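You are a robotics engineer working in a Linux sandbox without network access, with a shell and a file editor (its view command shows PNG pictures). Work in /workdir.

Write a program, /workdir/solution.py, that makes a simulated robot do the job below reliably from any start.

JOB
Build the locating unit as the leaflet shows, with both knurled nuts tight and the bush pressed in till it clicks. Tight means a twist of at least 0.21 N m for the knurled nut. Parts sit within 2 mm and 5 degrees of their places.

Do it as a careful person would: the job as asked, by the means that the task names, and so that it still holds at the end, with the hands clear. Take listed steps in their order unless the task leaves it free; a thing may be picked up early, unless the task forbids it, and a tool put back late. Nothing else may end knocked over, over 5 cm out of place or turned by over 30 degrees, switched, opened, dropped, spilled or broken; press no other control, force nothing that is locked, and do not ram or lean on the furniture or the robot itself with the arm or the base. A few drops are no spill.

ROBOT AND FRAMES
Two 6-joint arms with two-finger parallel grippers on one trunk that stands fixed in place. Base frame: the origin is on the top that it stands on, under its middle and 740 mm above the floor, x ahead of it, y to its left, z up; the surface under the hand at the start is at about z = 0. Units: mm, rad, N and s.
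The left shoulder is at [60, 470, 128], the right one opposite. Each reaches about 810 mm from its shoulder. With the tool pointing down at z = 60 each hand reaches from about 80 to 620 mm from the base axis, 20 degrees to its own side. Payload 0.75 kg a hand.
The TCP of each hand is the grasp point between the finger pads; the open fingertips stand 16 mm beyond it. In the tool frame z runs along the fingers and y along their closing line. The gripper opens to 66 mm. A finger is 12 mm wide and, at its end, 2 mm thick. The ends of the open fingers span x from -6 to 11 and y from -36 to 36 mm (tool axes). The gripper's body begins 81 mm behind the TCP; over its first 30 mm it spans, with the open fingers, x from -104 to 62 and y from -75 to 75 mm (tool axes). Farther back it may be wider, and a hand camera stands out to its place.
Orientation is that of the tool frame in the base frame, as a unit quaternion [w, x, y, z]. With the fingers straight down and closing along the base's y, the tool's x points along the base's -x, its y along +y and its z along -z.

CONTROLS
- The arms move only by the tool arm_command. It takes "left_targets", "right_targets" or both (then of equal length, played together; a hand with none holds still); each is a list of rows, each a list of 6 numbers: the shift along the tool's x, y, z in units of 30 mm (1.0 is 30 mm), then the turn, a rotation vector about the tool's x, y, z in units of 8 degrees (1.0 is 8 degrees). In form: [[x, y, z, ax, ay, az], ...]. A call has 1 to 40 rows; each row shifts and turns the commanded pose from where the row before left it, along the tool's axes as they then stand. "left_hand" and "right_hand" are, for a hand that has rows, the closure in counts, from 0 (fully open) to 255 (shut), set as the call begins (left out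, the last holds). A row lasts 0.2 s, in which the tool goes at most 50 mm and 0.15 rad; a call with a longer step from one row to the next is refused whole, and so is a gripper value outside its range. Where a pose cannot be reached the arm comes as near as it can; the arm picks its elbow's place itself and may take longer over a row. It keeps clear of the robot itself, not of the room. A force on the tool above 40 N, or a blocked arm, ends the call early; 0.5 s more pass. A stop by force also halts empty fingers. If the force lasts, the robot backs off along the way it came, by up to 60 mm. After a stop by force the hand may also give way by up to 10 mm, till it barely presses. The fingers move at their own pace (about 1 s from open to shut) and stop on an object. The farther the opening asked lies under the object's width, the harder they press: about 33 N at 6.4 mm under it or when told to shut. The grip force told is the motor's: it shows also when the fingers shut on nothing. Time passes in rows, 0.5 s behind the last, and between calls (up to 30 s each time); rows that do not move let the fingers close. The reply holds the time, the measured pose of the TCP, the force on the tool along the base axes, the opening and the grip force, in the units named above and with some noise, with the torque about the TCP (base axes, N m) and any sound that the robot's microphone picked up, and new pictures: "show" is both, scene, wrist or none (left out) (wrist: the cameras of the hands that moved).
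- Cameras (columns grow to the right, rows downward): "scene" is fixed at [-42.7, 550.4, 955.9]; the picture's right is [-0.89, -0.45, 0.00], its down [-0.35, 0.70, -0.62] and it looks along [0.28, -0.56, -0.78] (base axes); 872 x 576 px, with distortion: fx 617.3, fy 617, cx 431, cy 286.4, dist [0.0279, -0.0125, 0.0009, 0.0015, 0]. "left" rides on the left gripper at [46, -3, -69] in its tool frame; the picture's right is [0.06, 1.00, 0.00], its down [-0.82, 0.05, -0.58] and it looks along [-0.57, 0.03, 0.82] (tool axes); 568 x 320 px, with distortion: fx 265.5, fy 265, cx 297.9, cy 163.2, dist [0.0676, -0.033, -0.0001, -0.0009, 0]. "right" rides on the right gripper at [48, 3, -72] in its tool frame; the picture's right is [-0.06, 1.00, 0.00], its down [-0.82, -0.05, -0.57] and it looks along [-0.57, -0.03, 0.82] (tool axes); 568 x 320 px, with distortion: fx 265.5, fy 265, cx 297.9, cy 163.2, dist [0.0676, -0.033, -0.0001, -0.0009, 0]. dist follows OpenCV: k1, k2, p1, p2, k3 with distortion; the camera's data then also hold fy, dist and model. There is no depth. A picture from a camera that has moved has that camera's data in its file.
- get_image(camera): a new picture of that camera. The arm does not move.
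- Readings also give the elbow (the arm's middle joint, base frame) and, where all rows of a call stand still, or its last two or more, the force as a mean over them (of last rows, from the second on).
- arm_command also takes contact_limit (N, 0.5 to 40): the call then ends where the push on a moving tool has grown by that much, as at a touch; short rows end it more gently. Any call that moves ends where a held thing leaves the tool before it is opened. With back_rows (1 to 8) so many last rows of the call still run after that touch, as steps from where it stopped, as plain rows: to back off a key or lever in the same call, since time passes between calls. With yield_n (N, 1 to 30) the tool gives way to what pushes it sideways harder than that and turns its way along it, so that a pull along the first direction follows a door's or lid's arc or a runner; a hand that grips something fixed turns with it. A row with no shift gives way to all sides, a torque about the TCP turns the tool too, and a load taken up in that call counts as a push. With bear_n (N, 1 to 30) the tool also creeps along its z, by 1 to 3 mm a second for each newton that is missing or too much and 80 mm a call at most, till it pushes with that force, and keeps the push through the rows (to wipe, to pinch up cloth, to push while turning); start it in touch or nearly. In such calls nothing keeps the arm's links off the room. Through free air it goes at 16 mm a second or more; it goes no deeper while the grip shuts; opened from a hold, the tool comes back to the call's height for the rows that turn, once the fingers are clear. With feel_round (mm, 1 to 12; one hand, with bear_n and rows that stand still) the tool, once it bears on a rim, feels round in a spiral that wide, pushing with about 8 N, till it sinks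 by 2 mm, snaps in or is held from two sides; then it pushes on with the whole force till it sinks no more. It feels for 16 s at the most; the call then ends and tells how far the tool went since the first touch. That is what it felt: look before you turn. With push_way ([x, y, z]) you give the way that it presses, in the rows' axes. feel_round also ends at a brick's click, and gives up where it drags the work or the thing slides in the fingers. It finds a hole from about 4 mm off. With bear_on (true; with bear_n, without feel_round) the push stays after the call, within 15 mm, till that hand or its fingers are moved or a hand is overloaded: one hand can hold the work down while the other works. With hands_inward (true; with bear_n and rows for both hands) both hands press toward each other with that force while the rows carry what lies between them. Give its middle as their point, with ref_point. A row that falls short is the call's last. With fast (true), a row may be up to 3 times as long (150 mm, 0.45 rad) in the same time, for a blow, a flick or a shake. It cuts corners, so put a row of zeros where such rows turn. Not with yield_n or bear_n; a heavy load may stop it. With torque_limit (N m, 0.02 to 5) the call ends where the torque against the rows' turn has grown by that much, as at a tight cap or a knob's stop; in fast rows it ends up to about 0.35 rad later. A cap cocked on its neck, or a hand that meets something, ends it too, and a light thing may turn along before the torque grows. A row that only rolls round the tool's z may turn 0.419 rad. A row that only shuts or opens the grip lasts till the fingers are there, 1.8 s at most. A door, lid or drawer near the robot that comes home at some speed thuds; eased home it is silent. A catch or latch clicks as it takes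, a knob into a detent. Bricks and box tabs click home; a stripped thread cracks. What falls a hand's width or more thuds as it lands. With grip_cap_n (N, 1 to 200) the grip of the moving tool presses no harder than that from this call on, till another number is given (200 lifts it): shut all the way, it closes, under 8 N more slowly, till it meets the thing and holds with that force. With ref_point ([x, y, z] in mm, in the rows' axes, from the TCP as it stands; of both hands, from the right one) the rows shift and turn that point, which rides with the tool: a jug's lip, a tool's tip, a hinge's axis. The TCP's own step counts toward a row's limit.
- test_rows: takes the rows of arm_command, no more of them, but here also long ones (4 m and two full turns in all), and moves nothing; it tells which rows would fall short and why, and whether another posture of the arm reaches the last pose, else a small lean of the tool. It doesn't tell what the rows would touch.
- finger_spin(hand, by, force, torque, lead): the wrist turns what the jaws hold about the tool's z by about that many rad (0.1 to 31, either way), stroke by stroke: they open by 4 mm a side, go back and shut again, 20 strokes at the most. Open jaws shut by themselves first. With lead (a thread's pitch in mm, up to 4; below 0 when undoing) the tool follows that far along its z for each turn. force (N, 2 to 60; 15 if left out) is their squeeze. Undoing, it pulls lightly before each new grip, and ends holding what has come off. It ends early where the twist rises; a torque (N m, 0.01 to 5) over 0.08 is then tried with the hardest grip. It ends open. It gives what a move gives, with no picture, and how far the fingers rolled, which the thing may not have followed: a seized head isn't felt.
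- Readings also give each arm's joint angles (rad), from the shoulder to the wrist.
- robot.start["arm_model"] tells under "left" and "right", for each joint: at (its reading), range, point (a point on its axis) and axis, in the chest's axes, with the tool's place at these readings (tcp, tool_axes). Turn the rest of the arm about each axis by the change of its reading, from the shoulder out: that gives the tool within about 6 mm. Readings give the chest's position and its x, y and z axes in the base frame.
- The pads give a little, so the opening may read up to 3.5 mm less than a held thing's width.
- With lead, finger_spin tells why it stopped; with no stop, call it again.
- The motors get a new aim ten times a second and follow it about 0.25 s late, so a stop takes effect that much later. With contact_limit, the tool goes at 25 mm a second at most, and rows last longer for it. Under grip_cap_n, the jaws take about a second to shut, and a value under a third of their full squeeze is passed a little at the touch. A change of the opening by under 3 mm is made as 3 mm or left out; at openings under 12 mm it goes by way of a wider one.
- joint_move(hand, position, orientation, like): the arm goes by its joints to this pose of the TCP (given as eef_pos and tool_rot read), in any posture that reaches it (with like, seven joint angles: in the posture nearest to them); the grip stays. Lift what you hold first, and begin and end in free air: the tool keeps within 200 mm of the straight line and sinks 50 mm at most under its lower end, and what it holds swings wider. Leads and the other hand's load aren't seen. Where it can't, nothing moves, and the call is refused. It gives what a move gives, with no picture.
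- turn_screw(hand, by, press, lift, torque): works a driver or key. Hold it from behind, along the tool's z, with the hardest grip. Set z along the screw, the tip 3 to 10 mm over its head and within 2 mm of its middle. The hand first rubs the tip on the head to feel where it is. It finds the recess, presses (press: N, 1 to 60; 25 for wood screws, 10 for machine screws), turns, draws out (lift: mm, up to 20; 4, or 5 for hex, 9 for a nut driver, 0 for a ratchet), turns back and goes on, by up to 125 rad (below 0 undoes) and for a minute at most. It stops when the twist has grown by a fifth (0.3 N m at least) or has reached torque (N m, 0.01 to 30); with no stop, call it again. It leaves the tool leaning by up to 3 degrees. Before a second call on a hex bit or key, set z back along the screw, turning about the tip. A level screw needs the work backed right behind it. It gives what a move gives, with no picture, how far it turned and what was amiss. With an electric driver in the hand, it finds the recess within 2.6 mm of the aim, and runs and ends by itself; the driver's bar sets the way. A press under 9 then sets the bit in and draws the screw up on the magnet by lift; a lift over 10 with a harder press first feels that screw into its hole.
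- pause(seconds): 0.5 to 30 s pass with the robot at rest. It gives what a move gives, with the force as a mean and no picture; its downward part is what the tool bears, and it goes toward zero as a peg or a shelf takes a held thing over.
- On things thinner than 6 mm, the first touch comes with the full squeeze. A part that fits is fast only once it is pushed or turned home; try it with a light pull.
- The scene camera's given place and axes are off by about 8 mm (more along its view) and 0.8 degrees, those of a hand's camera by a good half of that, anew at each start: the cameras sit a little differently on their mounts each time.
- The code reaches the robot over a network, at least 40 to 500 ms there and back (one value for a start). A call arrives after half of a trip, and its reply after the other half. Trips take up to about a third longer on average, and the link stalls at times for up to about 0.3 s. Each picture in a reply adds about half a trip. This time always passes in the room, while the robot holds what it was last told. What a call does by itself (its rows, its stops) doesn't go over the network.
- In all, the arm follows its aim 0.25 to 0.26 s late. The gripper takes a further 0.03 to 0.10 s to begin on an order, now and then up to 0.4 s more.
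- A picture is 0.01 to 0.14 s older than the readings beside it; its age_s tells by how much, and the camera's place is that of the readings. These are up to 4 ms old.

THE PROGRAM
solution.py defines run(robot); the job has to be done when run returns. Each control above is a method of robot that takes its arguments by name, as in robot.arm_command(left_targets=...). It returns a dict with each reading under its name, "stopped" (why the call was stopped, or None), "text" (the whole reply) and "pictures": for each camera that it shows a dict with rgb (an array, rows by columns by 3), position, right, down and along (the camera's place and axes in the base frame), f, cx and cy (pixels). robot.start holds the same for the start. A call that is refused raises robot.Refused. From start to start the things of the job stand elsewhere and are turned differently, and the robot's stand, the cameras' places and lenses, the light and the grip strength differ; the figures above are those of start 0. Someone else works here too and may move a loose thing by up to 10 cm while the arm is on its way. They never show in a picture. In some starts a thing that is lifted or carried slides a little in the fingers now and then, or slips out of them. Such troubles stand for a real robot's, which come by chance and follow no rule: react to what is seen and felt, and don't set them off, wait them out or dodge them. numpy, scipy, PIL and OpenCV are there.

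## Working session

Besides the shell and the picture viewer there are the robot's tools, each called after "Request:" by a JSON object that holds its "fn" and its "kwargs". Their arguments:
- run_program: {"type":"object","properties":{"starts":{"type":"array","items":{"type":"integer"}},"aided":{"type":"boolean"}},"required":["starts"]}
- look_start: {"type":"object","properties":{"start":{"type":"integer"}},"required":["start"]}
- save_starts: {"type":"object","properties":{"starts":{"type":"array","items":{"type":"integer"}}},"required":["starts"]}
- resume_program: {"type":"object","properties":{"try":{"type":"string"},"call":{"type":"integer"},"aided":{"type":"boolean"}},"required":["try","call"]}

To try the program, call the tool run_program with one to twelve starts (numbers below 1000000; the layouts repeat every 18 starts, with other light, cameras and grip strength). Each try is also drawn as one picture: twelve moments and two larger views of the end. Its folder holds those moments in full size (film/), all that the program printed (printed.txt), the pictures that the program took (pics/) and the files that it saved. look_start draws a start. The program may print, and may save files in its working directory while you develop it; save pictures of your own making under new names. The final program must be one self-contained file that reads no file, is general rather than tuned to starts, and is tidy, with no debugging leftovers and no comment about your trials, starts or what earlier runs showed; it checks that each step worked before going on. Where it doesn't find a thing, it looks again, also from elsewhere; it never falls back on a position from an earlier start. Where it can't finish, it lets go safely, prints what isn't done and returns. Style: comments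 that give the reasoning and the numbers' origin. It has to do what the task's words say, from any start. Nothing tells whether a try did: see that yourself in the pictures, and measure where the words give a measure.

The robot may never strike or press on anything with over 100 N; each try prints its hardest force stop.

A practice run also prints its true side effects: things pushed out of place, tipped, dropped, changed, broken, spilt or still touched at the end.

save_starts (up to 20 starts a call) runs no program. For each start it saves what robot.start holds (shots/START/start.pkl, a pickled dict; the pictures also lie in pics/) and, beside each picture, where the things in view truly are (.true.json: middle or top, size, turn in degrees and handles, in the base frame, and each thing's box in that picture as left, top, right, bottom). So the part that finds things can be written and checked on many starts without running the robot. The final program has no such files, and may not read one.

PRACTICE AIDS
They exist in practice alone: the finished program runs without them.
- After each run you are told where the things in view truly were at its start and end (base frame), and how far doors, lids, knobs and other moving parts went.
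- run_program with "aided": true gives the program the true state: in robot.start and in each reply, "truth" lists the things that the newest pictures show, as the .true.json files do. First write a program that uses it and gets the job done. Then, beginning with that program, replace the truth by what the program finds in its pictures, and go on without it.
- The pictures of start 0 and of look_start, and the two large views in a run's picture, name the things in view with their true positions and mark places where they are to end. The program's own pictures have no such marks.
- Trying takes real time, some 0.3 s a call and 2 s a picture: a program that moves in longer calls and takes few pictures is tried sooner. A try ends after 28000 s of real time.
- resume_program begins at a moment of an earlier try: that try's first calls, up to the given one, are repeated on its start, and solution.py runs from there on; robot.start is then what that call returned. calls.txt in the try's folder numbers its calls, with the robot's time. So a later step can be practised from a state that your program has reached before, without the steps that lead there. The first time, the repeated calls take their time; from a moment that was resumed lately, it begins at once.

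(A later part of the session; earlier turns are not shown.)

```bash
cd /workdir; cat src/d_world.py
```

```text
# ---------------------------------------------------------------------------------------------- the estimate

class Thing:
    """Something with an uncertain pose relative to its parent (None for the robot's base frame)."""

    def __init__(self, kind=None):
        self.kind, self.shape = kind, SHAPES.get(kind, Shape())
        self.parent, self.local, self.slots = None, np.eye(4), None
        self.credit = 1    # how often it was seen, less how often it was plainly not there

    @property
    def pose(self):
        return self.local if self.parent is None else self.parent.pose @ self.local

    def twists(self):
        """How an error in each of its six values moves it, as twists in the base frame."""
        return adjoint(self.pose)

    def correct(self, step):
        self.local = moved(self.local, step)


class Joints(Thing):
    """An arm's end. Its six values are the joints' offsets from their readings, which stay nearly constant."""

    def __init__(self, hand):
        super().__init__()
        self.hand, self.reading, self.offsets = hand, np.zeros(6), np.zeros(6)

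    @property
    def pose(self):
        return forward(self.hand, self.reading + self.offsets)

    def twists(self):
        axes, points, _ = links(self.hand, self.reading + self.offsets)
        return np.c_[np.cross(points, axes), axes].T

    def correct(self, step):
        self.offsets = self.offsets + step


def spread(across, up, tilt, turn):
    """Standard deviations of a pose: sideways and along its z in mm, tilt and turn in degrees."""
    return np.array([across, across, up, tilt * DEG, tilt * DEG, turn * DEG])


class World:
    """One Kalman filter over the arms, the cameras and all things that have been found."""

    # What no number of edges makes up for: a model's small errors and the lens's.
    FIT_FLOOR = np.diag(spread(0.12, 0.2, 0.12, 0.08) ** 2)

    def __init__(self):
        self.things, self.covariance = [], np.zeros((0, 0))
        self.wood, self.bare = {}, np.zeros(GRID.shape[:2], bool)

    def put(self, thing, local, deviations, parent=None):
        """Enters a thing, or forgets what was known of it."""
        if thing.slots is None:
            thing.slots = slice(len(self.covariance), len(self.covariance) + 6)
            self.covariance = np.pad(self.covariance, (0, 6))
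        if thing not in self.things:
            self.things.append(thing)
        thing.local, thing.parent = local, parent
        self.fade(thing, 0, deviations)
        return thing

    def fade(self, thing, keep, deviations, about=np.eye(4)):
        """Keeps a share of a thing's error and adds new uncertainty, with turns about a point of the thing."""
        self.covariance[thing.slots] *= keep
        self.covariance[:, thing.slots] *= keep
        self.covariance[thing.slots, thing.slots] += adjoint(about) * np.square(deviations) @ adjoint(about).T

    def drop(self, thing):
        self.things = [each for each in self.things if thing not in (each, each.parent)]

    def all(self, kind):
        return [thing for thing in self.things if thing.kind == kind]

    def loose(self, kinds):
        return [thing for thing in self.things if thing.kind in kinds and thing.parent is None]

    def solids(self, frame=np.eye(4), without=()):
        into = inverse(frame)
        placed = [(into @ thing.pose, thing.shape.solids) for thing in self.things if thing not in without]
        return Solids([(where @ middle, half, is_round) for where, solids in placed + [(into, STAND)]
                       for middle, half, is_round in solids])

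    def relative(self, camera, thing):
        """A thing's pose in a camera, how it depends on the filter's values, and its covariance."""
        jacobian = np.zeros((6, len(self.covariance)))
        for link, sign in ((thing, 1), (camera, -1)):
            while link is not None:
                jacobian[:, link.slots] += sign * link.twists()
                link = link.parent
        jacobian = adjoint(inverse(thing.pose)) @ jacobian
        return inverse(camera.pose) @ thing.pose, jacobian, jacobian @ self.covariance @ jacobian.T + self.FIT_FLOOR

    def absorb(self, thing, match):
        """The filter's update, repeated because the first corrections of the joints are large."""
        soften = np.linalg.inv(np.eye(6) + match.information @ self.FIT_FLOOR)
        information, pull = soften @ match.information, soften @ match.pull
        total = np.zeros(len(self.covariance))
        for _ in range(3):
            expected, jacobian, _ = self.relative(match.view.camera, thing)
            shared = self.covariance @ jacobian.T
            gain = shared @ np.linalg.inv(np.eye(6) + information @ jacobian @ shared)
            step = gain @ (pull - information @ (between(match.pose, expected) - jacobian @ total)) - total
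            total += step
            for each in self.things:
                each.correct(step[each.slots])
        self.covariance = self.covariance - gain @ information @ shared.T
        self.covariance = (self.covariance + self.covariance.T) / 2

    def view(self, picture, camera):
        """Prepares a picture. Colours are judged against the wood in each camera's first, wide picture."""
        view = View(picture, camera)
        if camera not in self.wood:
            tints = view.tints[view.valid > 0]
            wooden = (tints[:, 0] > 0.1) & (tints[:, 0] < 0.5) & (tints[:, 1] < -0.18) & (tints[:, 1] > -0.7) & (tints[:, 2] > 4.2)
            self.wood[camera] = np.median(tints[wooden if wooden.any() else ~wooden], axis=0)
        view.wood = self.wood[camera]
        return view

    def match(self, view, thing, shape=None):
        """Fits a thing near where it is expected, as widely as that is uncertain. Nothing is changed yet."""
        shape = shape or thing.shape
        expected, _, covariance = self.relative(view.camera, thing)
        others = self.solids(view.camera.pose, without=[thing])
        pixel = max(expected[2, 3], 50) / view.focal[0]
        deviations = np.sqrt(np.diag(covariance))
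        radius = min(3 * deviations[:2].max(), 120)
        swing = 2.5 * deviations[5] if shape.period else 0
        starts = [expected]
        if radius + swing * shape.radius > 6 * pixel and expected[2, 3] > 50:
            # Turn and height are stepped so that the outline shifts by some five pixels from one to the next.
            span = shape.radius / pixel / 5
            turns = np.linspace(-swing, swing, 2 * min(round(swing * span), 5) + 1) if swing * span > 0.5 else [0]
            rise = 2.5 * deviations[2]
            count = min(round(rise / np.linalg.norm(expected[:3, 3]) * span), 6)
            tried = [expected @ pose((0, 0, up), rot_z(turn)) for turn in turns
                     for up in (np.linspace(-rise, rise, 2 * count + 1) if count else [0])]
            starts += [start for _, start in best_shifts(view, shape, tried, expected[:3, :2].T, radius)[:6]]
        blur = radius + 3 * (deviations[2] + deviations[3:5].max() * shape.radius)
        matches = [Match(view, shape, start, expected, covariance, others, np.clip(blur / pixel, 3, 8)) for start in starts]
        # From some sides a dowel on the wood shows better without the hue; but then only a clean fit counts.
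        if shape.by_hue and (plain := self.match(view, thing, TOPPLED['dowel'][0])).sure and plain.rims > 0.75:
            matches.append(plain)
        return max(matches, key=lambda match: match.merit)

    def track(self, view, thing, shape=None, quality=0.5):
        """Updates a thing from a view and gives the match, or None. Where it was sought widely, a poor fit may be chance."""
        match, wide = self.match(view, thing, shape), np.diag(self.relative(view.camera, thing)[2]).max() > 10 ** 2
        if match.convincing and match.quality > quality and (match.sure or not wide):
            self.absorb(thing, match)
            return match
        return None

    def turned_over(self, view, part):
        """Notes if a part is upside down after all. From afar, or along its axis, it passes for an upright one."""
        flipped = TOPPLED.get(part.kind, [None])[-1]
        if part.shape is not SHAPES[part.kind] or not flipped or flipped.period:
            return False
        match = self.match(view, part, flipped)
        if match.convincing and match.merit > self.match(view, part).merit + 0.02:
            part.shape = flipped
        return part.shape is flipped

    @staticmethod
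    def in_sight(view, thing):
        return view.shows(apply(inverse(view.camera.pose) @ thing.pose, thing.shape.fixed_edges[:, :3])).mean() > 0.4

    def track_held(self, view, part, pinch):
        """Updates a part that is pinched at a point along its y. It may have slid on the pads or swung between them."""
        steady = self.match(view, part)
        if steady.seen > 0.15 and steady.rims < 0.7:
            # A slender part has the leverage to be swung far.
            fits = [(self._slid(view, part, pinch, swing), swing) for swing in ((0, 40, -40, 80, -80) if part.kind in SLENDER else (0,))]
            slid, swing = max(fits, key=lambda fit: fit[0].merit - 0.1 * (fit[1] != 0))
            # One camera tells little about depth and tilt, so a slide counts only if it shifts the outline clearly.
            rims = part.shape.fixed_edges[:, :3]
            shift = np.linalg.norm(view.project(apply(slid.pose, rims)) - view.project(apply(steady.pose, rims)), axis=1).mean()
            if slid.seen > 0.15 and slid.quality > (0.7 if swing else 0.5) and slid.rims > max(steady.rims + 0.3, 0.7) and shift > 3:
                print(f'    SLID {swing} {between(inverse(view.camera.pose) @ part.pose @ pinch, slid.pose @ pinch).round(2)} rims {steady.rims:.2f} -> {slid.rims:.2f} q {slid.quality:.2f} seen {slid.seen:.2f}')  # dbg
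                part.local = swung(part.local, pinch, swing)
                self.fade(part, 1, SLIDE, pinch)
                return self.absorb(part, slid)
        if steady.seen > 0.15 and steady.quality > 0.5:
            self.absorb(part, steady)
        else:  # dbg
            print(f'    held part unseen q {steady.quality:.2f} c {steady.colour:.2f} seen {steady.seen:.2f}')  # dbg

    def _slid(self, view, part, pinch, swing):
        """The best fit of a held part that has slid by some mm and swung by about so many degrees."""
        expected, _, covariance = self.relative(view.camera, part)
        expected, covariance = swung(expected, pinch, swing), covariance + adjoint(pinch) * SLIDE ** 2 @ adjoint(pinch).T
        starts = [swung(expected, pinch, more) for more in range(-20, 21, 4)]
        starts = starts[3:8] + [start for _, start in best_shifts(view, part.shape, starts, expected[:3, [0, 2]].T, 8)[:4]]
        others = self.solids(view.camera.pose, without=[part])
        return max((Match(view, part.shape, start, expected, covariance, others, 8) for start in starts), key=lambda match: match.merit)

    def review(self, view):
        """Checks the loose parts in a view, and drops what was a false find or has been taken away."""
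        for part in self.loose(PARTS):
            if np.linalg.norm(part.pose[:3, 3] - view.camera.pose[:3, 3]) < sight(part.kind):
                match = self.match(view, part)
                if match.seen > 0.3 and match.convincing and match.quality > 0.58:
                    self.absorb(part, match)
                    part.credit = min(part.credit + 1, 3)
                elif match.seen > 0.5:
                    part.credit -= 1
                    print(f'    missed {part.kind} {part.pose[:3, 3].round()} q {match.quality:.2f} seen {match.seen:.2f} credit {part.credit}')  # dbg
                    if not part.credit:
                        self.drop(part)

    def note_bare_top(self, view):
        """Marks where the wood shows: there is clutter on the top that has no model."""
        points = apply(inverse(view.camera.pose), GRID)
        self.bare |= view.shows(points) & (points[..., 2] < 500) & (sample(view.like('wood'), view.project(points)) > 0.5)

    def shown(self, view, farthest):
        """The cells of the top on which a part would show whole, and near enough."""
        points = apply(inverse(view.camera.pose), CELLS + (0, 0, BASE_TOP + 1))
        in_sight = cv2.erode((view.shows(points) & (np.linalg.norm(points, axis=2) < farthest)).astype(np.uint8), np.ones((5, 5)))
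        return (in_sight > 0) & ~self.solids(view.camera.pose).hide(points.reshape(-1, 3), np.zeros(3)).reshape(in_sight.shape)

    def postures(self, kind, places, astray):
        """For each place, how a thing can rest there, as (shape, height): as it is kept, or in any way if it is astray."""
        floors = [(0.0, None)] * len(places)
        for thing in self.things:
            if thing.shape.deck and kind in PARTS:
                under = thing.shape.body.distance(apply(inverse(thing.pose), np.c_[places, 0 * places[:, 0] + thing.pose[2, 3] + 1.5])) < 0
                top = round(thing.pose[2, 3] + thing.shape.deck)
                floors = [(top, thing.kind) if covers and top > floor[0] else floor for covers, floor in zip(under, floors)]
        every = [([KEPT[kind, below]] if (kind, below) in KEPT else [])
                 + [(shape if below else ON_WOOD.get(shape, shape), height) for shape in [SHAPES[kind]] + TOPPLED.get(kind, [])]
                 for height, below in floors]
        home = 'board' if kind in ON_BOARD else None
        return every if astray else [postures[:below == home] for postures, (_, below) in zip(every, floors)]

    def search(self, view, kind, astray):
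        """Looks for one more thing of a kind. Gives the best find, as enter takes it, or None."""
        view = self._without_known_edges(view) if astray else view
        into, others = inverse(view.camera.pose), self.solids(view.camera.pose)
        rounds = Solids([(into @ thing.pose @ solid[0], *solid[1:]) for thing in self.things for solid in thing.shape.solids if solid[2]])
        places = LEAFLET_SEEDS if kind == 'leaflet' else self._seeds(view, kind)
        proposals = {}
        for place, postures in zip(places, self.postures(kind, places, astray)):
            for rank, (shape, height) in enumerate(postures):
                # Turning in steps that shift its far end by 8 mm keeps an outline within the blur of the coarse search.
                turns = np.arange(0, shape.period, 8 / shape.radius) if shape.period else [0]
                if kind == 'leaflet':
                    turns = np.arange(-0.5, 0.5, 0.05)
                starts = [into @ pose((*place, height), rot_z(turn)) for turn in turns]
                for score, start in best_shifts(view, shape, starts, into[:3, :2].T, 0.4 * shape.radius + 15 if is_large(kind) else 22)[:2]:
                    proposals.setdefault(shape, []).append((score, start, height, rank))
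        finds = []
        for shape, entries in proposals.items():
            entries = (entry for entry in sorted(entries, key=lambda entry: -entry[0]) if self._stands_free(shape, entry[1], others, rounds))
            for _, start, height, rank in itertools.islice(entries, 12):
                # A plate that was dropped may lie aslant on something.
                for doubt, deviations in enumerate([RESTING, ASLANT] if astray and shape.deck else [RESTING]):
                    covariance = self._covariance_at(view.camera, view.camera.pose @ start) + np.diag(deviations ** 2)
                    match = Match(view, shape, start, start, covariance, others, 6 + 2 * doubt)
                    if (self._is_find(kind, match) and self._stands_free(shape, match.pose, others, rounds)
                            and (shape, height) in self.postures(kind, (view.camera.pose @ match.pose)[None, :2, 3], astray)[0]):
                        finds.append((match.merit - 0.04 * min(rank, 2) - 0.12 * doubt, match, height, deviations))
        return max(finds, key=lambda find: find[0])[1:] if finds else None

    def _without_known_edges(self, view):
        """With all postures to choose from, some shape would be found along the edges of what is known."""
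        valid = view.valid.copy()
        for thing in self.things:
            where = inverse(view.camera.pose) @ thing.pose
            edges = thing.shape.edges(inverse(where)[:3, 3])
            ends = apply(where, edges[:, None, :3] + np.array([[-3], [3]]) * edges[:, None, 3:6])
            cv2.polylines(valid, view.project(ends[view.shows(ends).all(1)]).round().astype(np.int32), False, 0, 2)
        return view.variant(valid=valid)

    @staticmethod
    def _is_find(kind, match):
        """The leaflet is too big for one picture, but a corner with two clean edges tells enough."""
        seen, quality = {'leaflet': (0.18, 0.85), 'board': (0.4, 0.8), 'base': (0.4, 0.72)}.get(kind, (0.4, 0.65))
        # Any two lines side by side pass for a dowel's flanks, though seldom in the hue.
        rims = 0.62 if kind == 'dowel' and not match.shape.by_hue else 0.5
        return match.convincing and match.colour > 0.4 and match.seen > seen and match.quality > quality and match.rims > rims

    @staticmethod
    def _stands_free(shape, where, others, rounds):
        """It may not lie within something known, nor line up with a known round thing, whose edges could pass for its own."""
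        edges = apply(where, shape.edges(inverse(where)[:3, 3])[::3, :3])
        return (len(edges) > 0 and others.distance(apply(where, shape.skin)).min() > -2
                and rounds.hide(3 * edges, np.zeros(3), margin=1.5).mean() < 0.4)

    def _seeds(self, view, kind):
        """Small things are sought all over the top; for the large ones only the best patches of their colour are tried."""
        shape, spacing = SHAPES[kind], 5 if is_large(kind) else 30
        places, middle = GRID[::spacing // 5, ::spacing // 5], shape.skin.mean(0)
        points = apply(inverse(view.camera.pose), places + (0, 0, middle[2] + 8))
        in_sight = view.shows(points) & (np.linalg.norm(points, axis=2) < sight(kind))
        if not is_large(kind):
            return places[cv2.dilate(in_sight.astype(np.uint8), np.ones((3, 3))) * (points[..., 2] > 40) > 0][:, :2]
        like, size = sample(view.like(shape.colour), view.project(points)) * in_sight, shape.radius / 3 / spacing
        patch = cv2.GaussianBlur(like, (0, 0), size) - 0.7 * cv2.GaussianBlur(like, (0, 0), 2.5 * size)
        peaks = (patch == cv2.dilate(patch, np.ones((int(2 * size) | 1,) * 2))) & (patch > 0.08)
        return places[peaks][np.argsort(-patch[peaks])[:8], :2] - (middle[0], 0)

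    def _covariance_at(self, camera, where):
        """How uncertain a known pose is as a camera sees it."""
        probe = Thing()
        probe.local, probe.slots = where, slice(0, 6)
        _, jacobian, _ = self.relative(camera, probe)
        jacobian[:, probe.slots] -= np.eye(6)
        return jacobian @ self.covariance @ jacobian.T

    def enter(self, kind, match, height, deviations):
        """Enters a thing that was found, with the rails under a shim and the wall behind the base."""
        thing, where = Thing(kind), match.view.camera.pose @ match.pose
        level = pose((*where[:2, 3], height), rot_z(heading(where[:3, 0])))
        thing.shape = match.shape
        self.put(thing, level if deviations is RESTING else where, deviations * (3, 3, 1, 1, 1, 2))
        self.absorb(thing, match)
        if 'shim' in kind and height == RAIL_TOP and deviations is RESTING:
            self.put(Thing('rails'), raised(thing.pose, -RAIL_TOP), np.zeros(6))
        if kind == 'base':
            self.put(Thing('wall'), np.eye(4), np.zeros(6), thing)
        return thing


def swung(where, pinch, degrees):
    return where @ pinch @ pose(rotation=rot_y(degrees * DEG)) @ inverse(pinch)


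def is_large(kind):
    return SHAPES[kind].radius > 50


def sight(kind):
    """Up to what distance a thing shows well enough: the smallest then span some ten pixels."""
    return 900 if kind in LANDMARKS else 330 if kind in ON_BOARD else 450


LANDMARKS = ('base', 'leaflet', 'board')
ON_BOARD = ('nut', 'bush', 'washer', 'dowel')
PARTS = ('riser', 'green shim', 'blue shim', 'red shim', 'retainer', 'ring', *ON_BOARD, 'pin')
# The top in steps of 5 mm, and in cells of 20 mm.
GRID = np.stack(np.meshgrid(np.arange(-90, 760, 5.0), np.arange(-640, 641, 5.0), 0.0, indexing='ij'), -1)[:, :, 0]
CELLS = GRID[::4, ::4]
LEAFLET_SEEDS = np.array([(x, y) for x in range(400, 800, 120) for y in range(-420, 421, 120)], float)
# How far a part may get out of place in the fingers; the pads allow no more than a slide and a swing.
SLIDE = np.array([3, 0.5, 3, 0.7 * DEG, 7 * DEG, 0.7 * DEG])
# A thing that rests somewhere is level and at a known height; its place and turn are free.
RESTING, ASLANT = spread(10, 0.3, 0.2, 10), spread(10, 8, 7, 10)
```

```bash
cd /workdir; cat src/e_arm.py src/f_plan.py
```

```text
# ---------------------------------------------------------------------------------------------- moving an arm

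ROW = np.repeat([30, 8 * DEG], 3)    # the units of arm_command's rows


class Trouble(Exception):
    """A step can't go on as planned, but may be tried again."""


class Stuck(Exception):
    """The job can't be finished."""


def quaternion_matrix(q):
    w, axis = q[0], np.array(q[1:], float)
    return cv2.Rodrigues(unit(axis) * 2 * np.arctan2(np.linalg.norm(axis), w))[0]


def camera_pose(picture):
    u, _, v = np.linalg.svd(np.array([picture['right'], picture['down'], picture['along']]).T)
    return pose(picture['position'], u @ v)


def gripper_points(width):
    """Points on the gripper (tool frame) and the room that each needs. The fingertips' corners come first."""
    points = []
    # The fingers taper: their depth, their span in x, and their inner and outer faces from the opening.
    for z, low, high, inner, outer in ((15.5, -6, 9, 0, 2.5), (8, -6, 11, 0, 5.5), (0, -7, 12, 1, 9), (-9, -10, 14, 2, 13),
                                       (-18, -13, 16, 3, 18), (-30, -18, 22, 4, 30), (-45, -22, 25, 6, 40), (-62, -24, 25, 6, 42)):
        points += [(x, side * (width / 2 + y), z, 0 if z > -20 else 4)
                   for side in (-1, 1) for y in (inner, outer) for x in (low, (low + high) / 2, high)]
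    points += [(x, y, -81, 10) for x in (-28, 0, 28) for y in np.linspace(-75, 75, 9)]
    points += [(x, y, -71, 10) for x in (42, 60) for y in (-18, 0, 18)]
    points += [(x, y, -94, 10) for x in (-104, -85, -65, -45) for y in (-20, 0, 20)]
    points += [(x, 0, z, 35) for x, z in ((-85, -120), (-40, -130), (30, -115), (0, -160), (0, -200))]
    return np.array(points, float)


# With the elbow straighter than this, the joints' friction alone reads as 30 N and nears the robot's force stop.
BENT = 0.78


def ease(hand, q):
    """How far joint readings are from the nearest limit, in rad; below zero they are out of bounds.

    The ranges are those of arm_model, less a margin for friction. The elbow must stay bent, the wrist off
    its singular straight, and the robot refuses to swing an arm more than 77 degrees toward its mast.
    """
    waist = (-75.5 * DEG, 1.2) if hand == 'left' else (-1.2, 75.5 * DEG)
    low, high = np.array([waist, (-1.6, 1.17), (0.55, 2.9), (-2.0, 2.0), (0.3, 2.12), (-2.97, 2.97)]).T
    return np.minimum(q - low, high - q).min(-1)


class Arm:
    """Moves one arm to true poses and keeps its part of the filter up to date."""

    # What the joint offsets leave unexplained; it changes over some 150 mm of travel.
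    SLACK = spread(0.4, 0.5, 0.12, 0.12)

    def __init__(self, robot, world, hand):
        self.robot, self.world, self.hand = robot, world, hand
        self.joints = world.put(Joints(hand), np.eye(4), np.array([2, 2, 2, 3, 3, 5]) * DEG)
        self.tool = world.put(Thing(), np.eye(4), self.SLACK, self.joints)
        mount = inverse(self._read_pose(robot.start)) @ camera_pose(robot.start['pictures'][hand])
        self.camera = world.put(Thing(), mount, spread(4.5, 9, 0.45, 0.45), self.tool)
        self.joints.reading = joints_for(hand, self._read_pose(robot.start))
        self.held, self.grip, self.heard, self.moves = None, None, '', 0
        self.tried = []    # tool poses that have failed in the present step
        self.note(robot.start)
        self._lose_track()

    def _read_pose(self, reply):
        return pose(reply[self.hand + '_eef_pos'], quaternion_matrix(reply[self.hand + '_tool_rot']))

    def note(self, reply):
        """Takes in a reply's readings."""
        reading = joints_for(self.hand, self._read_pose(reply))
        way = np.abs(reading - self.joints.reading) @ (450, 450, 300, 150, 150, 50) / 150
        keep = np.exp(-way / 2)
        self.tool.local = moved(np.eye(4), keep * between(np.eye(4), self.tool.local))
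        self.world.fade(self.tool, keep, np.sqrt(1 - keep ** 2) * self.SLACK)
        self.world.fade(self.joints, 1, np.full(6, 0.02 * DEG * np.sqrt(way)))
        self.joints.reading, self.reply, self.width = reading, reply, reply[self.hand + '_width']
        self.heard += str(reply.get('heard') or '')
        self.moves += 1

    def _lose_track(self):
        """Rows add to the commanded pose, which can't be read; some calls change it by an unknown amount."""
        self.goal, self.command, self.on_track = self.joints.reading, self._read_pose(self.reply), False
        self.way, self.bias = np.zeros(6), self._friction(self.goal)[0]

    def regain_track(self):
        """A joint move to where the arm is sets the commanded pose outright. For free air only."""
        if not self.on_track:
            place, rotation = (list(self.reply[self.hand + name]) for name in ('_eef_pos', '_tool_rot'))
            like = list(self.reply[self.hand + '_joint angles'])
            try:
                reply = self.robot.joint_move(hand=self.hand, position=place, orientation=rotation, like=like)
            except self.robot.Refused:
                return
            self._lose_track()
            self.on_track = not reply['stopped']
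            self.note(reply)

    def reading_for(self, tool):
        return (joints_for(self.hand, tool @ inverse(self.tool.local)) - self.joints.offsets + np.pi) % (2 * np.pi) - np.pi

    def pose_at(self, reading):
        return forward(self.hand, reading + self.joints.offsets) @ self.tool.local

    @property
    def aim(self):
        """Where the tool is meant to be."""
        return self.pose_at(self.goal)

    @property
    def holding(self):
        """The pads give by up to 3.5 mm; fingers that are closer than that have lost their part."""
        return -5 < self.width - self.grip.width < 2

    def _friction(self, q):
        """How far each joint sags under gravity, and how far friction makes it trail; fitted to test moves."""
        _, points, tool = links(self.hand, q)
        elbow, wrist, hand = (np.hypot(*(p - SHOULDER[self.hand])[:2]) for p in (points[2], points[3], tool[:3, 3] - 100 * tool[:3, 2]))
        moment = 9.81e-3 * (0.5 * elbow * np.sign(q[1] + ELBOW_OFFSET) + 0.5 * wrist + 0.9 * hand)
        return np.array([0, 3.2 * moment, 6, 0, 3, 0]) * 1e-3, np.array([2.5, 1.9 * moment + 4.5, 6.5, 3, 3, 3]) * 1e-3

    def follow(self, path, opening=None, look=False, **options):
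        """Leads the joints through a list of readings, a row or more for each. Gives a view if asked."""
        commands = []
        for q in path:
            self.way = np.where(abs(q - self.goal) > 4e-4, np.sign(q - self.goal), self.way)
            sag, trail = self._friction(q)
            self.goal = q
            commands.append(q - sag + self.way * trail + self.bias)
        rows, last = [], joints_for(self.hand, self.command)
        for q in commands:
            # A row that only rolls the wrist may be nearly three times as long as another.
            most = 0.41 if abs(q - last)[:5].max() < 1e-7 else 0.14
            for count in itertools.count(int(abs(q - last).max() / 0.41) + 1):
                poses = [self.command] + [forward(self.hand, last + (q - last) * (i + 1) / count) for i in range(count)]
                steps = np.array([between(a, b) for a, b in zip(poses, poses[1:])])
                if np.linalg.norm(steps[:, :3], axis=1).max() < 40 and np.linalg.norm(steps[:, 3:], axis=1).max() < most:
                    break
            rows += (steps / ROW).round(6).tolist()
            self.command, last = poses[-1], q
        rows += [[0.0] * 6] * (2 if look else 1)
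        if opening is not None:
            options[self.hand + '_hand'] = int(np.clip(round(255 * (1 - opening / 66.4)), 0, 255))
        for first in range(0, len(rows), 40):
            show = 'wrist' if look and first + 40 >= len(rows) else 'none'
            try:
                reply = self.robot.arm_command(**{self.hand + '_targets': rows[first:first + 40]}, show=show, **options)
            except self.robot.Refused as refusal:
                reply = dict(self.reply, stopped=str(refusal))
            self.note(reply)
            if reply['stopped'] or 'out of reach' in reply['text']:
                self._lose_track()
                raise Trouble(f"the {self.hand} arm was stopped: {reply['stopped'] or 'out of reach'}")
        return self._view(reply) if look else None

    def _view(self, reply):
        return self.mask(self.world.view(reply['pictures'][self.hand], self.camera))

    def mask(self, view, outline_only=False):
        return view.without_fingers(inverse(self.camera.local), self.width, outline_only)

    def find_fingers(self, view):
        """Corrects the camera's mount on the fingers and masks them anew. Only a clean fit counts, as they have inner edges too."""
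        self.world.track(view.variant(valid=view.frame), self.tool, fingers(self.width), quality=0.87)
        return self.mask(view)

    def look(self):
        return self.follow([], look=True)

    def line(self, start, end, step):
        """Readings along a straight line between two tool poses."""
        twist = between(start, end)
        count = int(max(np.linalg.norm(twist[:3]), 300 * np.linalg.norm(twist[3:])) / step) + 1
        return [self.reading_for(moved(start, twist * (i + 1) / count)) for i in range(count)]

    def glide(self, target, step=3, **options):
        return self.follow(self.line(self.aim, target, step), **options)

    def approach(self, target, beyond=0, **options):
        """Comes down on a pose from 14 mm over it, and on by so much.

        Where a joint sticks depends on how it came, so each is brought in over a fresh stroke and always the
        same way; the error that is left then repeats itself and can be taken out.
        """
        over = self.reading_for(raised(target, 14))
        run_up = np.where(self.reading_for(target) - over < -2e-3, -1, 1) * np.array([6, 0, 0, 12, 0, 12]) * 1e-3
        path = self.line(self.aim, self.pose_at(over - run_up), 15) + [over - run_up, over - run_up / 2, over]
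        return self.follow(path + self.line(raised(target, 14), raised(target, -beyond), 3.5), **options)

    def learn(self):
        """Takes out most of the error that the last move in free air has left; the rest of it is chance."""
        self.bias = self.bias + 0.7 * np.clip(self.goal - self.joints.reading, -0.025, 0.025)

    def relax(self, tool):
        """Aims at a pose with no allowance for friction: the joints stay put, and give way alike to all sides."""
        self.goal = np.r_[self.reading_for(tool)[:5], self.goal[5]]
        self.way[:5] = 0

    def roll(self, angle, wait, **options):
        """Rolls the wrist to a reading, after some rows in which the fingers can move."""
        angles = np.linspace(self.goal[5], angle, int(abs(angle - self.goal[5]) / 0.4) + 2)[1:]
        return self.follow([self.goal] * wait + [np.r_[self.goal[:5], each] for each in angles], **options)

    @property
    def twist(self):
        """The torque against a clockwise roll. It comes from the roll's own motor, which has little friction."""
        return -np.dot(self.reply[self.hand + '_wrist_torque'], self._read_pose(self.reply)[:3, 2])

    def room(self, tool, width, solids, cargo=None):
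        """The least free room around the gripper, and around what it holds, at a pose."""
        points = gripper_points(width) if cargo is None else np.vstack([gripper_points(width), cargo])
        places = apply(tool, points[:, :3])
        return (np.minimum(solids.distance(places), places[:, 2] + 2) - points[:, 3]).min()

    def near_turret(self, tool):
        """The robot refuses no pose farther than this from the arm's foot; that was mapped with test_rows."""
        return np.linalg.norm(tool[:2, 3] - SHOULDER[self.hand][:2]) < 225 and tool[2, 3] < 135

    def admits(self, tool):
        """Whether the robot lets the hand come down to a pose, with 6 mm to spare toward the turret."""
        if not self.near_turret(tool):
            return True
        nearer = pose(6 * unit((SHOULDER[self.hand] - tool[:3, 3]) * (1, 1, 0))) @ tool
        over, *down = (self.reading_for(raised(nearer, up)) for up in (130, 45, -3))
        poses = [forward(self.hand, q) for q in [*np.linspace(joints_for(self.hand, self.command), over, 6), *down]]
        rows = [(between(a, b) / ROW).round(6).tolist() for a, b in zip(poses, poses[1:])]
        try:
            return 'fall short' not in self.robot.test_rows(**{self.hand + '_targets': rows})['text']
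        except self.robot.Refused:
            return False

    def within_reach(self, tool):
        """The pose itself, or the same place with the tool leaning out as far as keeps the elbow bent."""
        out = tool[:2, 3] - SHOULDER[self.hand][:2]
        for lean in np.arange(0, 50, 2) * DEG:
            leant = pose(tool[:3, 3], cv2.Rodrigues(np.r_[unit(out)[::-1] * (1, -1), 0] * lean)[0] @ tool[:3, :3])
            reading = self.reading_for(leant)
            if reading[2] > BENT - 0.08 and reading[4] < 2.1:
                break
        return leant

    def upright_path(self, tool, height):
        """Readings from a pose straight up to a height."""
        rises = np.linspace(0, max(height - tool[2, 3], 0), int(max(height - tool[2, 3], 0) / 18) + 2)
        return [self.reading_for(self.within_reach(raised(tool, rise))) for rise in rises]

    def travel(self, target, **options):
        """Goes up, across and down to a pose, at the lowest height that keeps well clear of everything."""
        solids, cargo = self.world.solids(without=[self.held]), None
        if self.held:
            edges = apply(self.held.local, self.held.shape.fixed_edges[::4, :3])
            cargo = np.c_[edges, np.zeros(len(edges))]
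        width, routes = max(self.width, options.get('opening', 0)), []
        for height, tuck in itertools.product((0, 110, 140, 170, 200, 240, 290), (0, 0.5)):
            up, down = self.upright_path(self.aim, height), self.upright_path(target, height)[::-1]
            # Tucking the arm in on the way takes the hand past the leaflet.
            count = int((abs(down[0] - up[-1]) * (500, 500, 400, 250, 250, 240)).max() / 30) + 2
            shares = np.linspace(0, 1, count)[:, None]
            across = up[-1] + shares * (down[0] - up[-1]) + tuck * np.sin(np.pi * shares) * (0, -0.6, 0.6, 0, 0, 0)
            finer = np.vstack([across, (across[1:] + across[:-1]) / 2])
            path = up + list(across[1:-1]) + down
            tools = [self.pose_at(q) for q in finer]
            if ease(self.hand, np.array(path)).min() > min(ease(self.hand, self.goal), 0) - 0.03 and not any(map(self.near_turret, tools)):
                routes.append((min(self.room(tool, width, solids, cargo) for tool in tools), path))
                if routes[-1][0] > 18:
                    break
        room, path = max(routes, key=lambda route: route[0], default=(0, None))
        if room < 4:
            raise Trouble(f'the {self.hand} arm has no free way')
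        self.bias = np.zeros(6)
        return self.follow([q for before, q in zip([self.goal] + path, path) if abs(q - before).max() > 1e-4], **options)

    def park(self):
        """Out to the arm's own side, clear of the other arm."""
        side = 1 if self.hand == 'left' else -1
        target = pose(SHOULDER[self.hand] + (210, side * 110, 200), rot_z(side * 0.48) @ DOWN)
        if np.linalg.norm(self.aim[:3, 3] - target[:3, 3]) > 40:
            self.travel(target)

    def viewpoints(self, target, distance, tilt, turn, leeway=40):
        """Tool poses that show a place over the fingertips, the best first.

        They keep near a distance, a tilt from straight above and a turn of the hand, the last within its leeway.
        """
        options = np.array(list(itertools.product(range(-leeway, leeway + 1, 20), (0, 12, 24), range(-30, 36, 5), (0, 35, 70))))
        turns, tilts, leans, farther = options[np.argsort(abs(options) @ (1 / 40, 1 / 10, 1 / 15, 1 / 30), kind='stable')].T
        out = heading(np.array(target[:2]) - SHOULDER[self.hand][:2])
        # The line of sight that passes over the fingertips lies 19 degrees off the tool's axis.
        rotations = rot_z(out) @ rot_y(-leans * DEG) @ rot_z((turn + turns) * DEG) @ rot_y((19 - tilt - tilts) * DEG) @ DOWN
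        ahead = self.camera.local[:3, 3] + np.outer(distance + farther, rot_y(-19 * DEG)[:, 2])
        tools = pose(target - np.einsum('nij,nj->ni', rotations, ahead), rotations)
        readings, solids = self.reading_for(tools), self.world.solids(without=[self.held])
        return (tool for tool in tools[(ease(self.hand, readings) > 0.03) & (readings[:, 2] > BENT)]
                if not self.near_turret(tool) and self.room(tool, 66, solids) > 25)


# ---------------------------------------------------------------------------------------------- choosing a grasp

# For each part: the width that the fingers close on, the height on the part where they touch, and how far
# their tips reach past that point.
GRIPS = {
    'dowel': (12, 55, 8), 'riser': (40, 23, 8), 'blue shim': (40, 2.5, 4), 'red shim': (40, 1.5, 4),
    'retainer': (40, 8, 5), 'washer': (26, 2, 4), 'nut': (30, 13, 9.5), 'bush': (28, 15.5, 3.5),
    'ring': (34, 7, 4.5), 'pin': (22.6, 46, 8),
}
# The same for a part that lies on its side, where the top would stop the fingertips, and for one upside down.
SIDE_GRIPS = {**GRIPS, 'dowel': (12, 53, 3), 'pin': (22.6, 46, 7), 'nut': (30, 13.5, 6)}
FLIPPED_GRIPS = {'nut': (30, 12, 6), 'bush': (22.6, 6, 4)}
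STROKE = 2.8    # a nut is spun by rolling the wrist from minus this to plus this
LEANS = np.arange(-90, 91, 5) * DEG
RELAY = 4.5    # setting a part down on the way costs as much as leaning by 35 degrees at both ends
# The camera looks along a slender part that is held at this lean, and then sees least of where its foot is.
SLENDER, END_ON = ('dowel', 'pin'), -30 * DEG
PLAY = 16    # the fingers open this much wider than a part, where there is room


class Grip:
    """How a part is pinched: with so much play for the open fingers, and a plate so far off its middle."""

    def __init__(self, kind, upness=1.0, play=PLAY, shift=0):
        flipped = upness < -0.5
        self.kind, (self.width, height, past) = kind, (GRIPS if upness > 0.5 else FLIPPED_GRIPS if flipped else SIDE_GRIPS)[kind]
        self.opening, self.pinch = self.width + play, pose((shift, 0, height), DOWN if flipped else np.eye(3))
        self.cost = (PLAY - play) / 5 + abs(shift) / (20 if 'shim' in kind else 6)
        # The pads' middle is 2 mm off the tool's axis, but a nut has to lie on that axis to be spun.
        self.reach = pose((0 if kind == 'nut' else -2, 0, past - 16))

    def tool(self, lean):
        """The tool's pose in the part's frame. It leans about the closing line; below 0 its camera is on top."""
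        return self.pinch @ pose(rotation=rot_y(-lean) @ DOWN) @ self.reach


def grips_for(part):
    """Shims are light enough to be taken by an end; their shifts keep the fingers off the rails."""
    shifts = (0, 15, -15, 49, -49) if 'shim' in part.kind else (0, 20, -20) if part.shape.deck else (0,)
    grips = [Grip(part.kind, part.shape.own[2, 2], play, shift) for shift in shifts for play in (PLAY, 9)]
    return sorted(grips, key=lambda grip: grip.cost)


class Holds:
    """The ways in which an arm can hold a part at a pose and lift it by rise: a table of costs by lean and turn.

    The fingers need so much room when the part is raised by clear. With a roll, the wrist should be near it.
    """

    def __init__(self, arm, grip, where, solids, rise=45, clear=5, least_room=3, roll=None):
        self.arm, self.grip, self.where, self.solids = arm, grip, where, solids
        self.rise, self.clear, self.least_room, self.roll = rise, clear, least_room, roll
        self.turns, self.known = np.arange(0, 2 * np.pi, SHAPES[grip.kind].period or 10 * DEG), {}

    @cached_property
    def tools(self):
        return self.where @ pose(rotation=rot_z(self.turns)) @ self.grip.tool(LEANS)[:, None]

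    @cached_property
    def costs(self):
        low, high = (self.arm.reading_for(raised(self.tools, up)) for up in (0, self.rise))
        margin = np.minimum(ease(self.arm.hand, low), ease(self.arm.hand, high))
        tilt = np.arccos(np.clip(-self.tools[..., 2, 2], -1, 1)) / DEG
        # Leaning with the camera low gives a flat view, which tells least about where things are.
        costs = tilt / np.where(self.tools[..., 2, 0] < 0, 15, 30) + 0.5 * abs(low[..., 3])
        costs += 4 * np.maximum(0, 0.25 - margin) + 5 * np.maximum(0, BENT + 0.1 - high[..., 2])
        costs += 0.1 * abs(low[..., 5]) if self.roll is None else abs(low[..., 5] - self.roll) + np.where(LEANS, np.inf, 0)[:, None]
        if self.grip.kind in SLENDER:
            costs += 1.3 * np.maximum(0, 1 - ((LEANS[:, None] - END_ON) / (22 * DEG)) ** 2)
        for tool in self.arm.tried:
            # The trace is over 2.75 for orientations within 29 degrees of each other.
            alike = (self.tools[..., :3, :3] * tool[:3, :3]).sum((-1, -2)) > 2.75
            costs += 1.5 * alike * (np.linalg.norm(self.tools[..., :3, 3] - tool[:3, 3], axis=-1) < 12)
        # The fingers close level, unless a plate lies aslant and leaves no choice.
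        level = abs(self.tools[..., 2, 1]) < (0.6 if SHAPES[self.grip.kind].period else 0.15)
        return np.where((margin > 0) & level & (tilt < 66), costs, np.inf)

    @cached_property
    def bounds(self):
        return self.costs.min(1)

    def best(self, index):
        """(cost, turn) of the best hold at one lean, now with the room around the hand and the camera's view."""
        if index not in self.known:
            rims = SHAPES[self.grip.kind].fixed_edges[:, :3]
            foot, best = apply(raised(self.where, self.rise - 15), rims[rims[:, 2] < rims[:, 2].min() + 1]), (np.inf, None)
            for k in np.argsort(self.costs[index]):
                cost, tool = self.costs[index, k], self.tools[index, k]
                if cost >= best[0]:
                    break
                room = self.arm.room(raised(tool, self.clear), self.grip.opening, self.solids)
                if room > self.least_room and self.arm.admits(tool):
                    # The part's foot should be in sight as it enters or leaves its seat.
                    hidden = self.solids.hide(foot, apply(raised(tool, self.rise - 15), self.arm.camera.local[:3, 3]))
                    best = min(best, (cost + max(0, 10 - room) / 4 + 2 * hidden.mean(), self.turns[k]))
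            self.known[index] = best
        return self.known[index]


class Plan:
    """Carries a part to a place in one grasp: the lean, and the turn about the part's axis at both ends."""

    def __init__(self, cost=np.inf, arm=None, grip=None, place=None, lean=0.0, take_turn=0.0, put_turn=0.0):
        self.cost, self.arm, self.grip, self.place = cost, arm, grip, place
        self.lean, self.take_turn, self.put_turn = lean, take_turn, put_turn


def carry(takes, puts, extra, best):
    """The cheapest plan, given each arm's holds at the start and at the place, an extra cost and a plan to beat."""
    for take, put in zip(takes, puts):
        if extra >= best.cost or extra + take.bounds.min() >= best.cost:
            continue
        for index in np.argsort(take.bounds + put.bounds):
            if extra + take.bounds[index] + put.bounds[index] >= best.cost:
                break
            cost = extra + put.best(index)[0]
            if cost + take.bounds[index] < best.cost and cost + take.best(index)[0] < best.cost:
                best = Plan(cost + take.best(index)[0], take.arm, take.grip, put.where, LEANS[index], take.best(index)[1], put.best(index)[1])
    return best


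def free_spots(world, part, near, room=28):
    """Places on the bare top with room for a part and the fingers around it, the nearest and roomiest first."""
    spots = GRID[::5, ::5].reshape(-1, 3)
    bare = 5 * cv2.distanceTransform(cv2.medianBlur(world.bare.astype(np.uint8), 3), cv2.DIST_L2, 3)[::5, ::5].ravel().clip(0, 99)
    free = np.minimum(world.solids(without=[part]).distance(spots + (0, 0, 5)), bare + 8) - part.shape.radius
    off_turrets = np.min([np.linalg.norm((spots - SHOULDER[hand])[:, :2], axis=1) for hand in HANDS], axis=0) > 250
    order = np.argsort(np.linalg.norm(spots - near, axis=1) - 2 * np.minimum(free, 60))
    return spots[order][(off_turrets & (free > room))[order]]


def plan_for(world, arms, part, place, depth, least_room):
    """The best way to a seat that lies so deep under its entry. It may lead to a spot where a hand takes it on."""
    solids, roll, best = world.solids(without=[part]), -STROKE if part.kind == 'nut' else None, Plan()

    def holds(grip, where, **options):
        return [Holds(arm, grip, where, solids, **options) for arm in arms]

    def seats(grip):
        return holds(grip, place, rise=depth + 19, clear=np.clip(depth - 5, 5, 9), least_room=2, roll=roll)

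    takes = {grip: holds(grip, part.pose @ part.shape.own, least_room=least_room) for grip in grips_for(part)}
    if not any(take.best(index)[0] < np.inf for each in takes.values() for take in each for index in np.argsort(take.bounds)):
        return best
    for grip, take in takes.items():
        best = carry(take, seats(grip), grip.cost, best)
    spots, again = free_spots(world, part, place[:3, 3])[:80], [Grip(part.kind, play=play) for play in (PLAY, 9)]
    ends = {grip: seats(grip) for grip in again}
    for spot in spots:
        halt, onward = pose(spot, place[:3, :3]), Plan(best.cost - RELAY - 0.7)
        for grip, end in ends.items():
            onward = carry(holds(grip, halt), end, grip.cost, onward)
        for grip, take in takes.items() if onward.arm else ():
            best = carry(take, holds(grip, halt), grip.cost + RELAY + onward.cost, best)
    # What can't be set upright in one grasp is first laid on its side, somewhere and somehow that it can, with room to roll.
    if not best.arm and isinstance(part.shape, Toppled):
        side = Grip(part.kind, 0)
        for spot in [*free_spots(world, part, place[:3, 3], 60)[:30], *spots[:20]]:
            if best.arm and np.linalg.norm(spot - best.place[:3, 3]) > 80:
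                break
            upright = holds(side, pose(spot))
            for turn in np.arange(8) * np.pi / 4:
                halt = pose(spot, rot_z(turn)) @ TOPPLED[part.kind][0].own
                onward = carry(holds(side, halt), upright, 0, Plan(best.cost - 0.7))
                for grip, take in takes.items() if onward.arm else ():
                    best = carry(take, holds(grip, halt), grip.cost + onward.cost, best)
    return best
```

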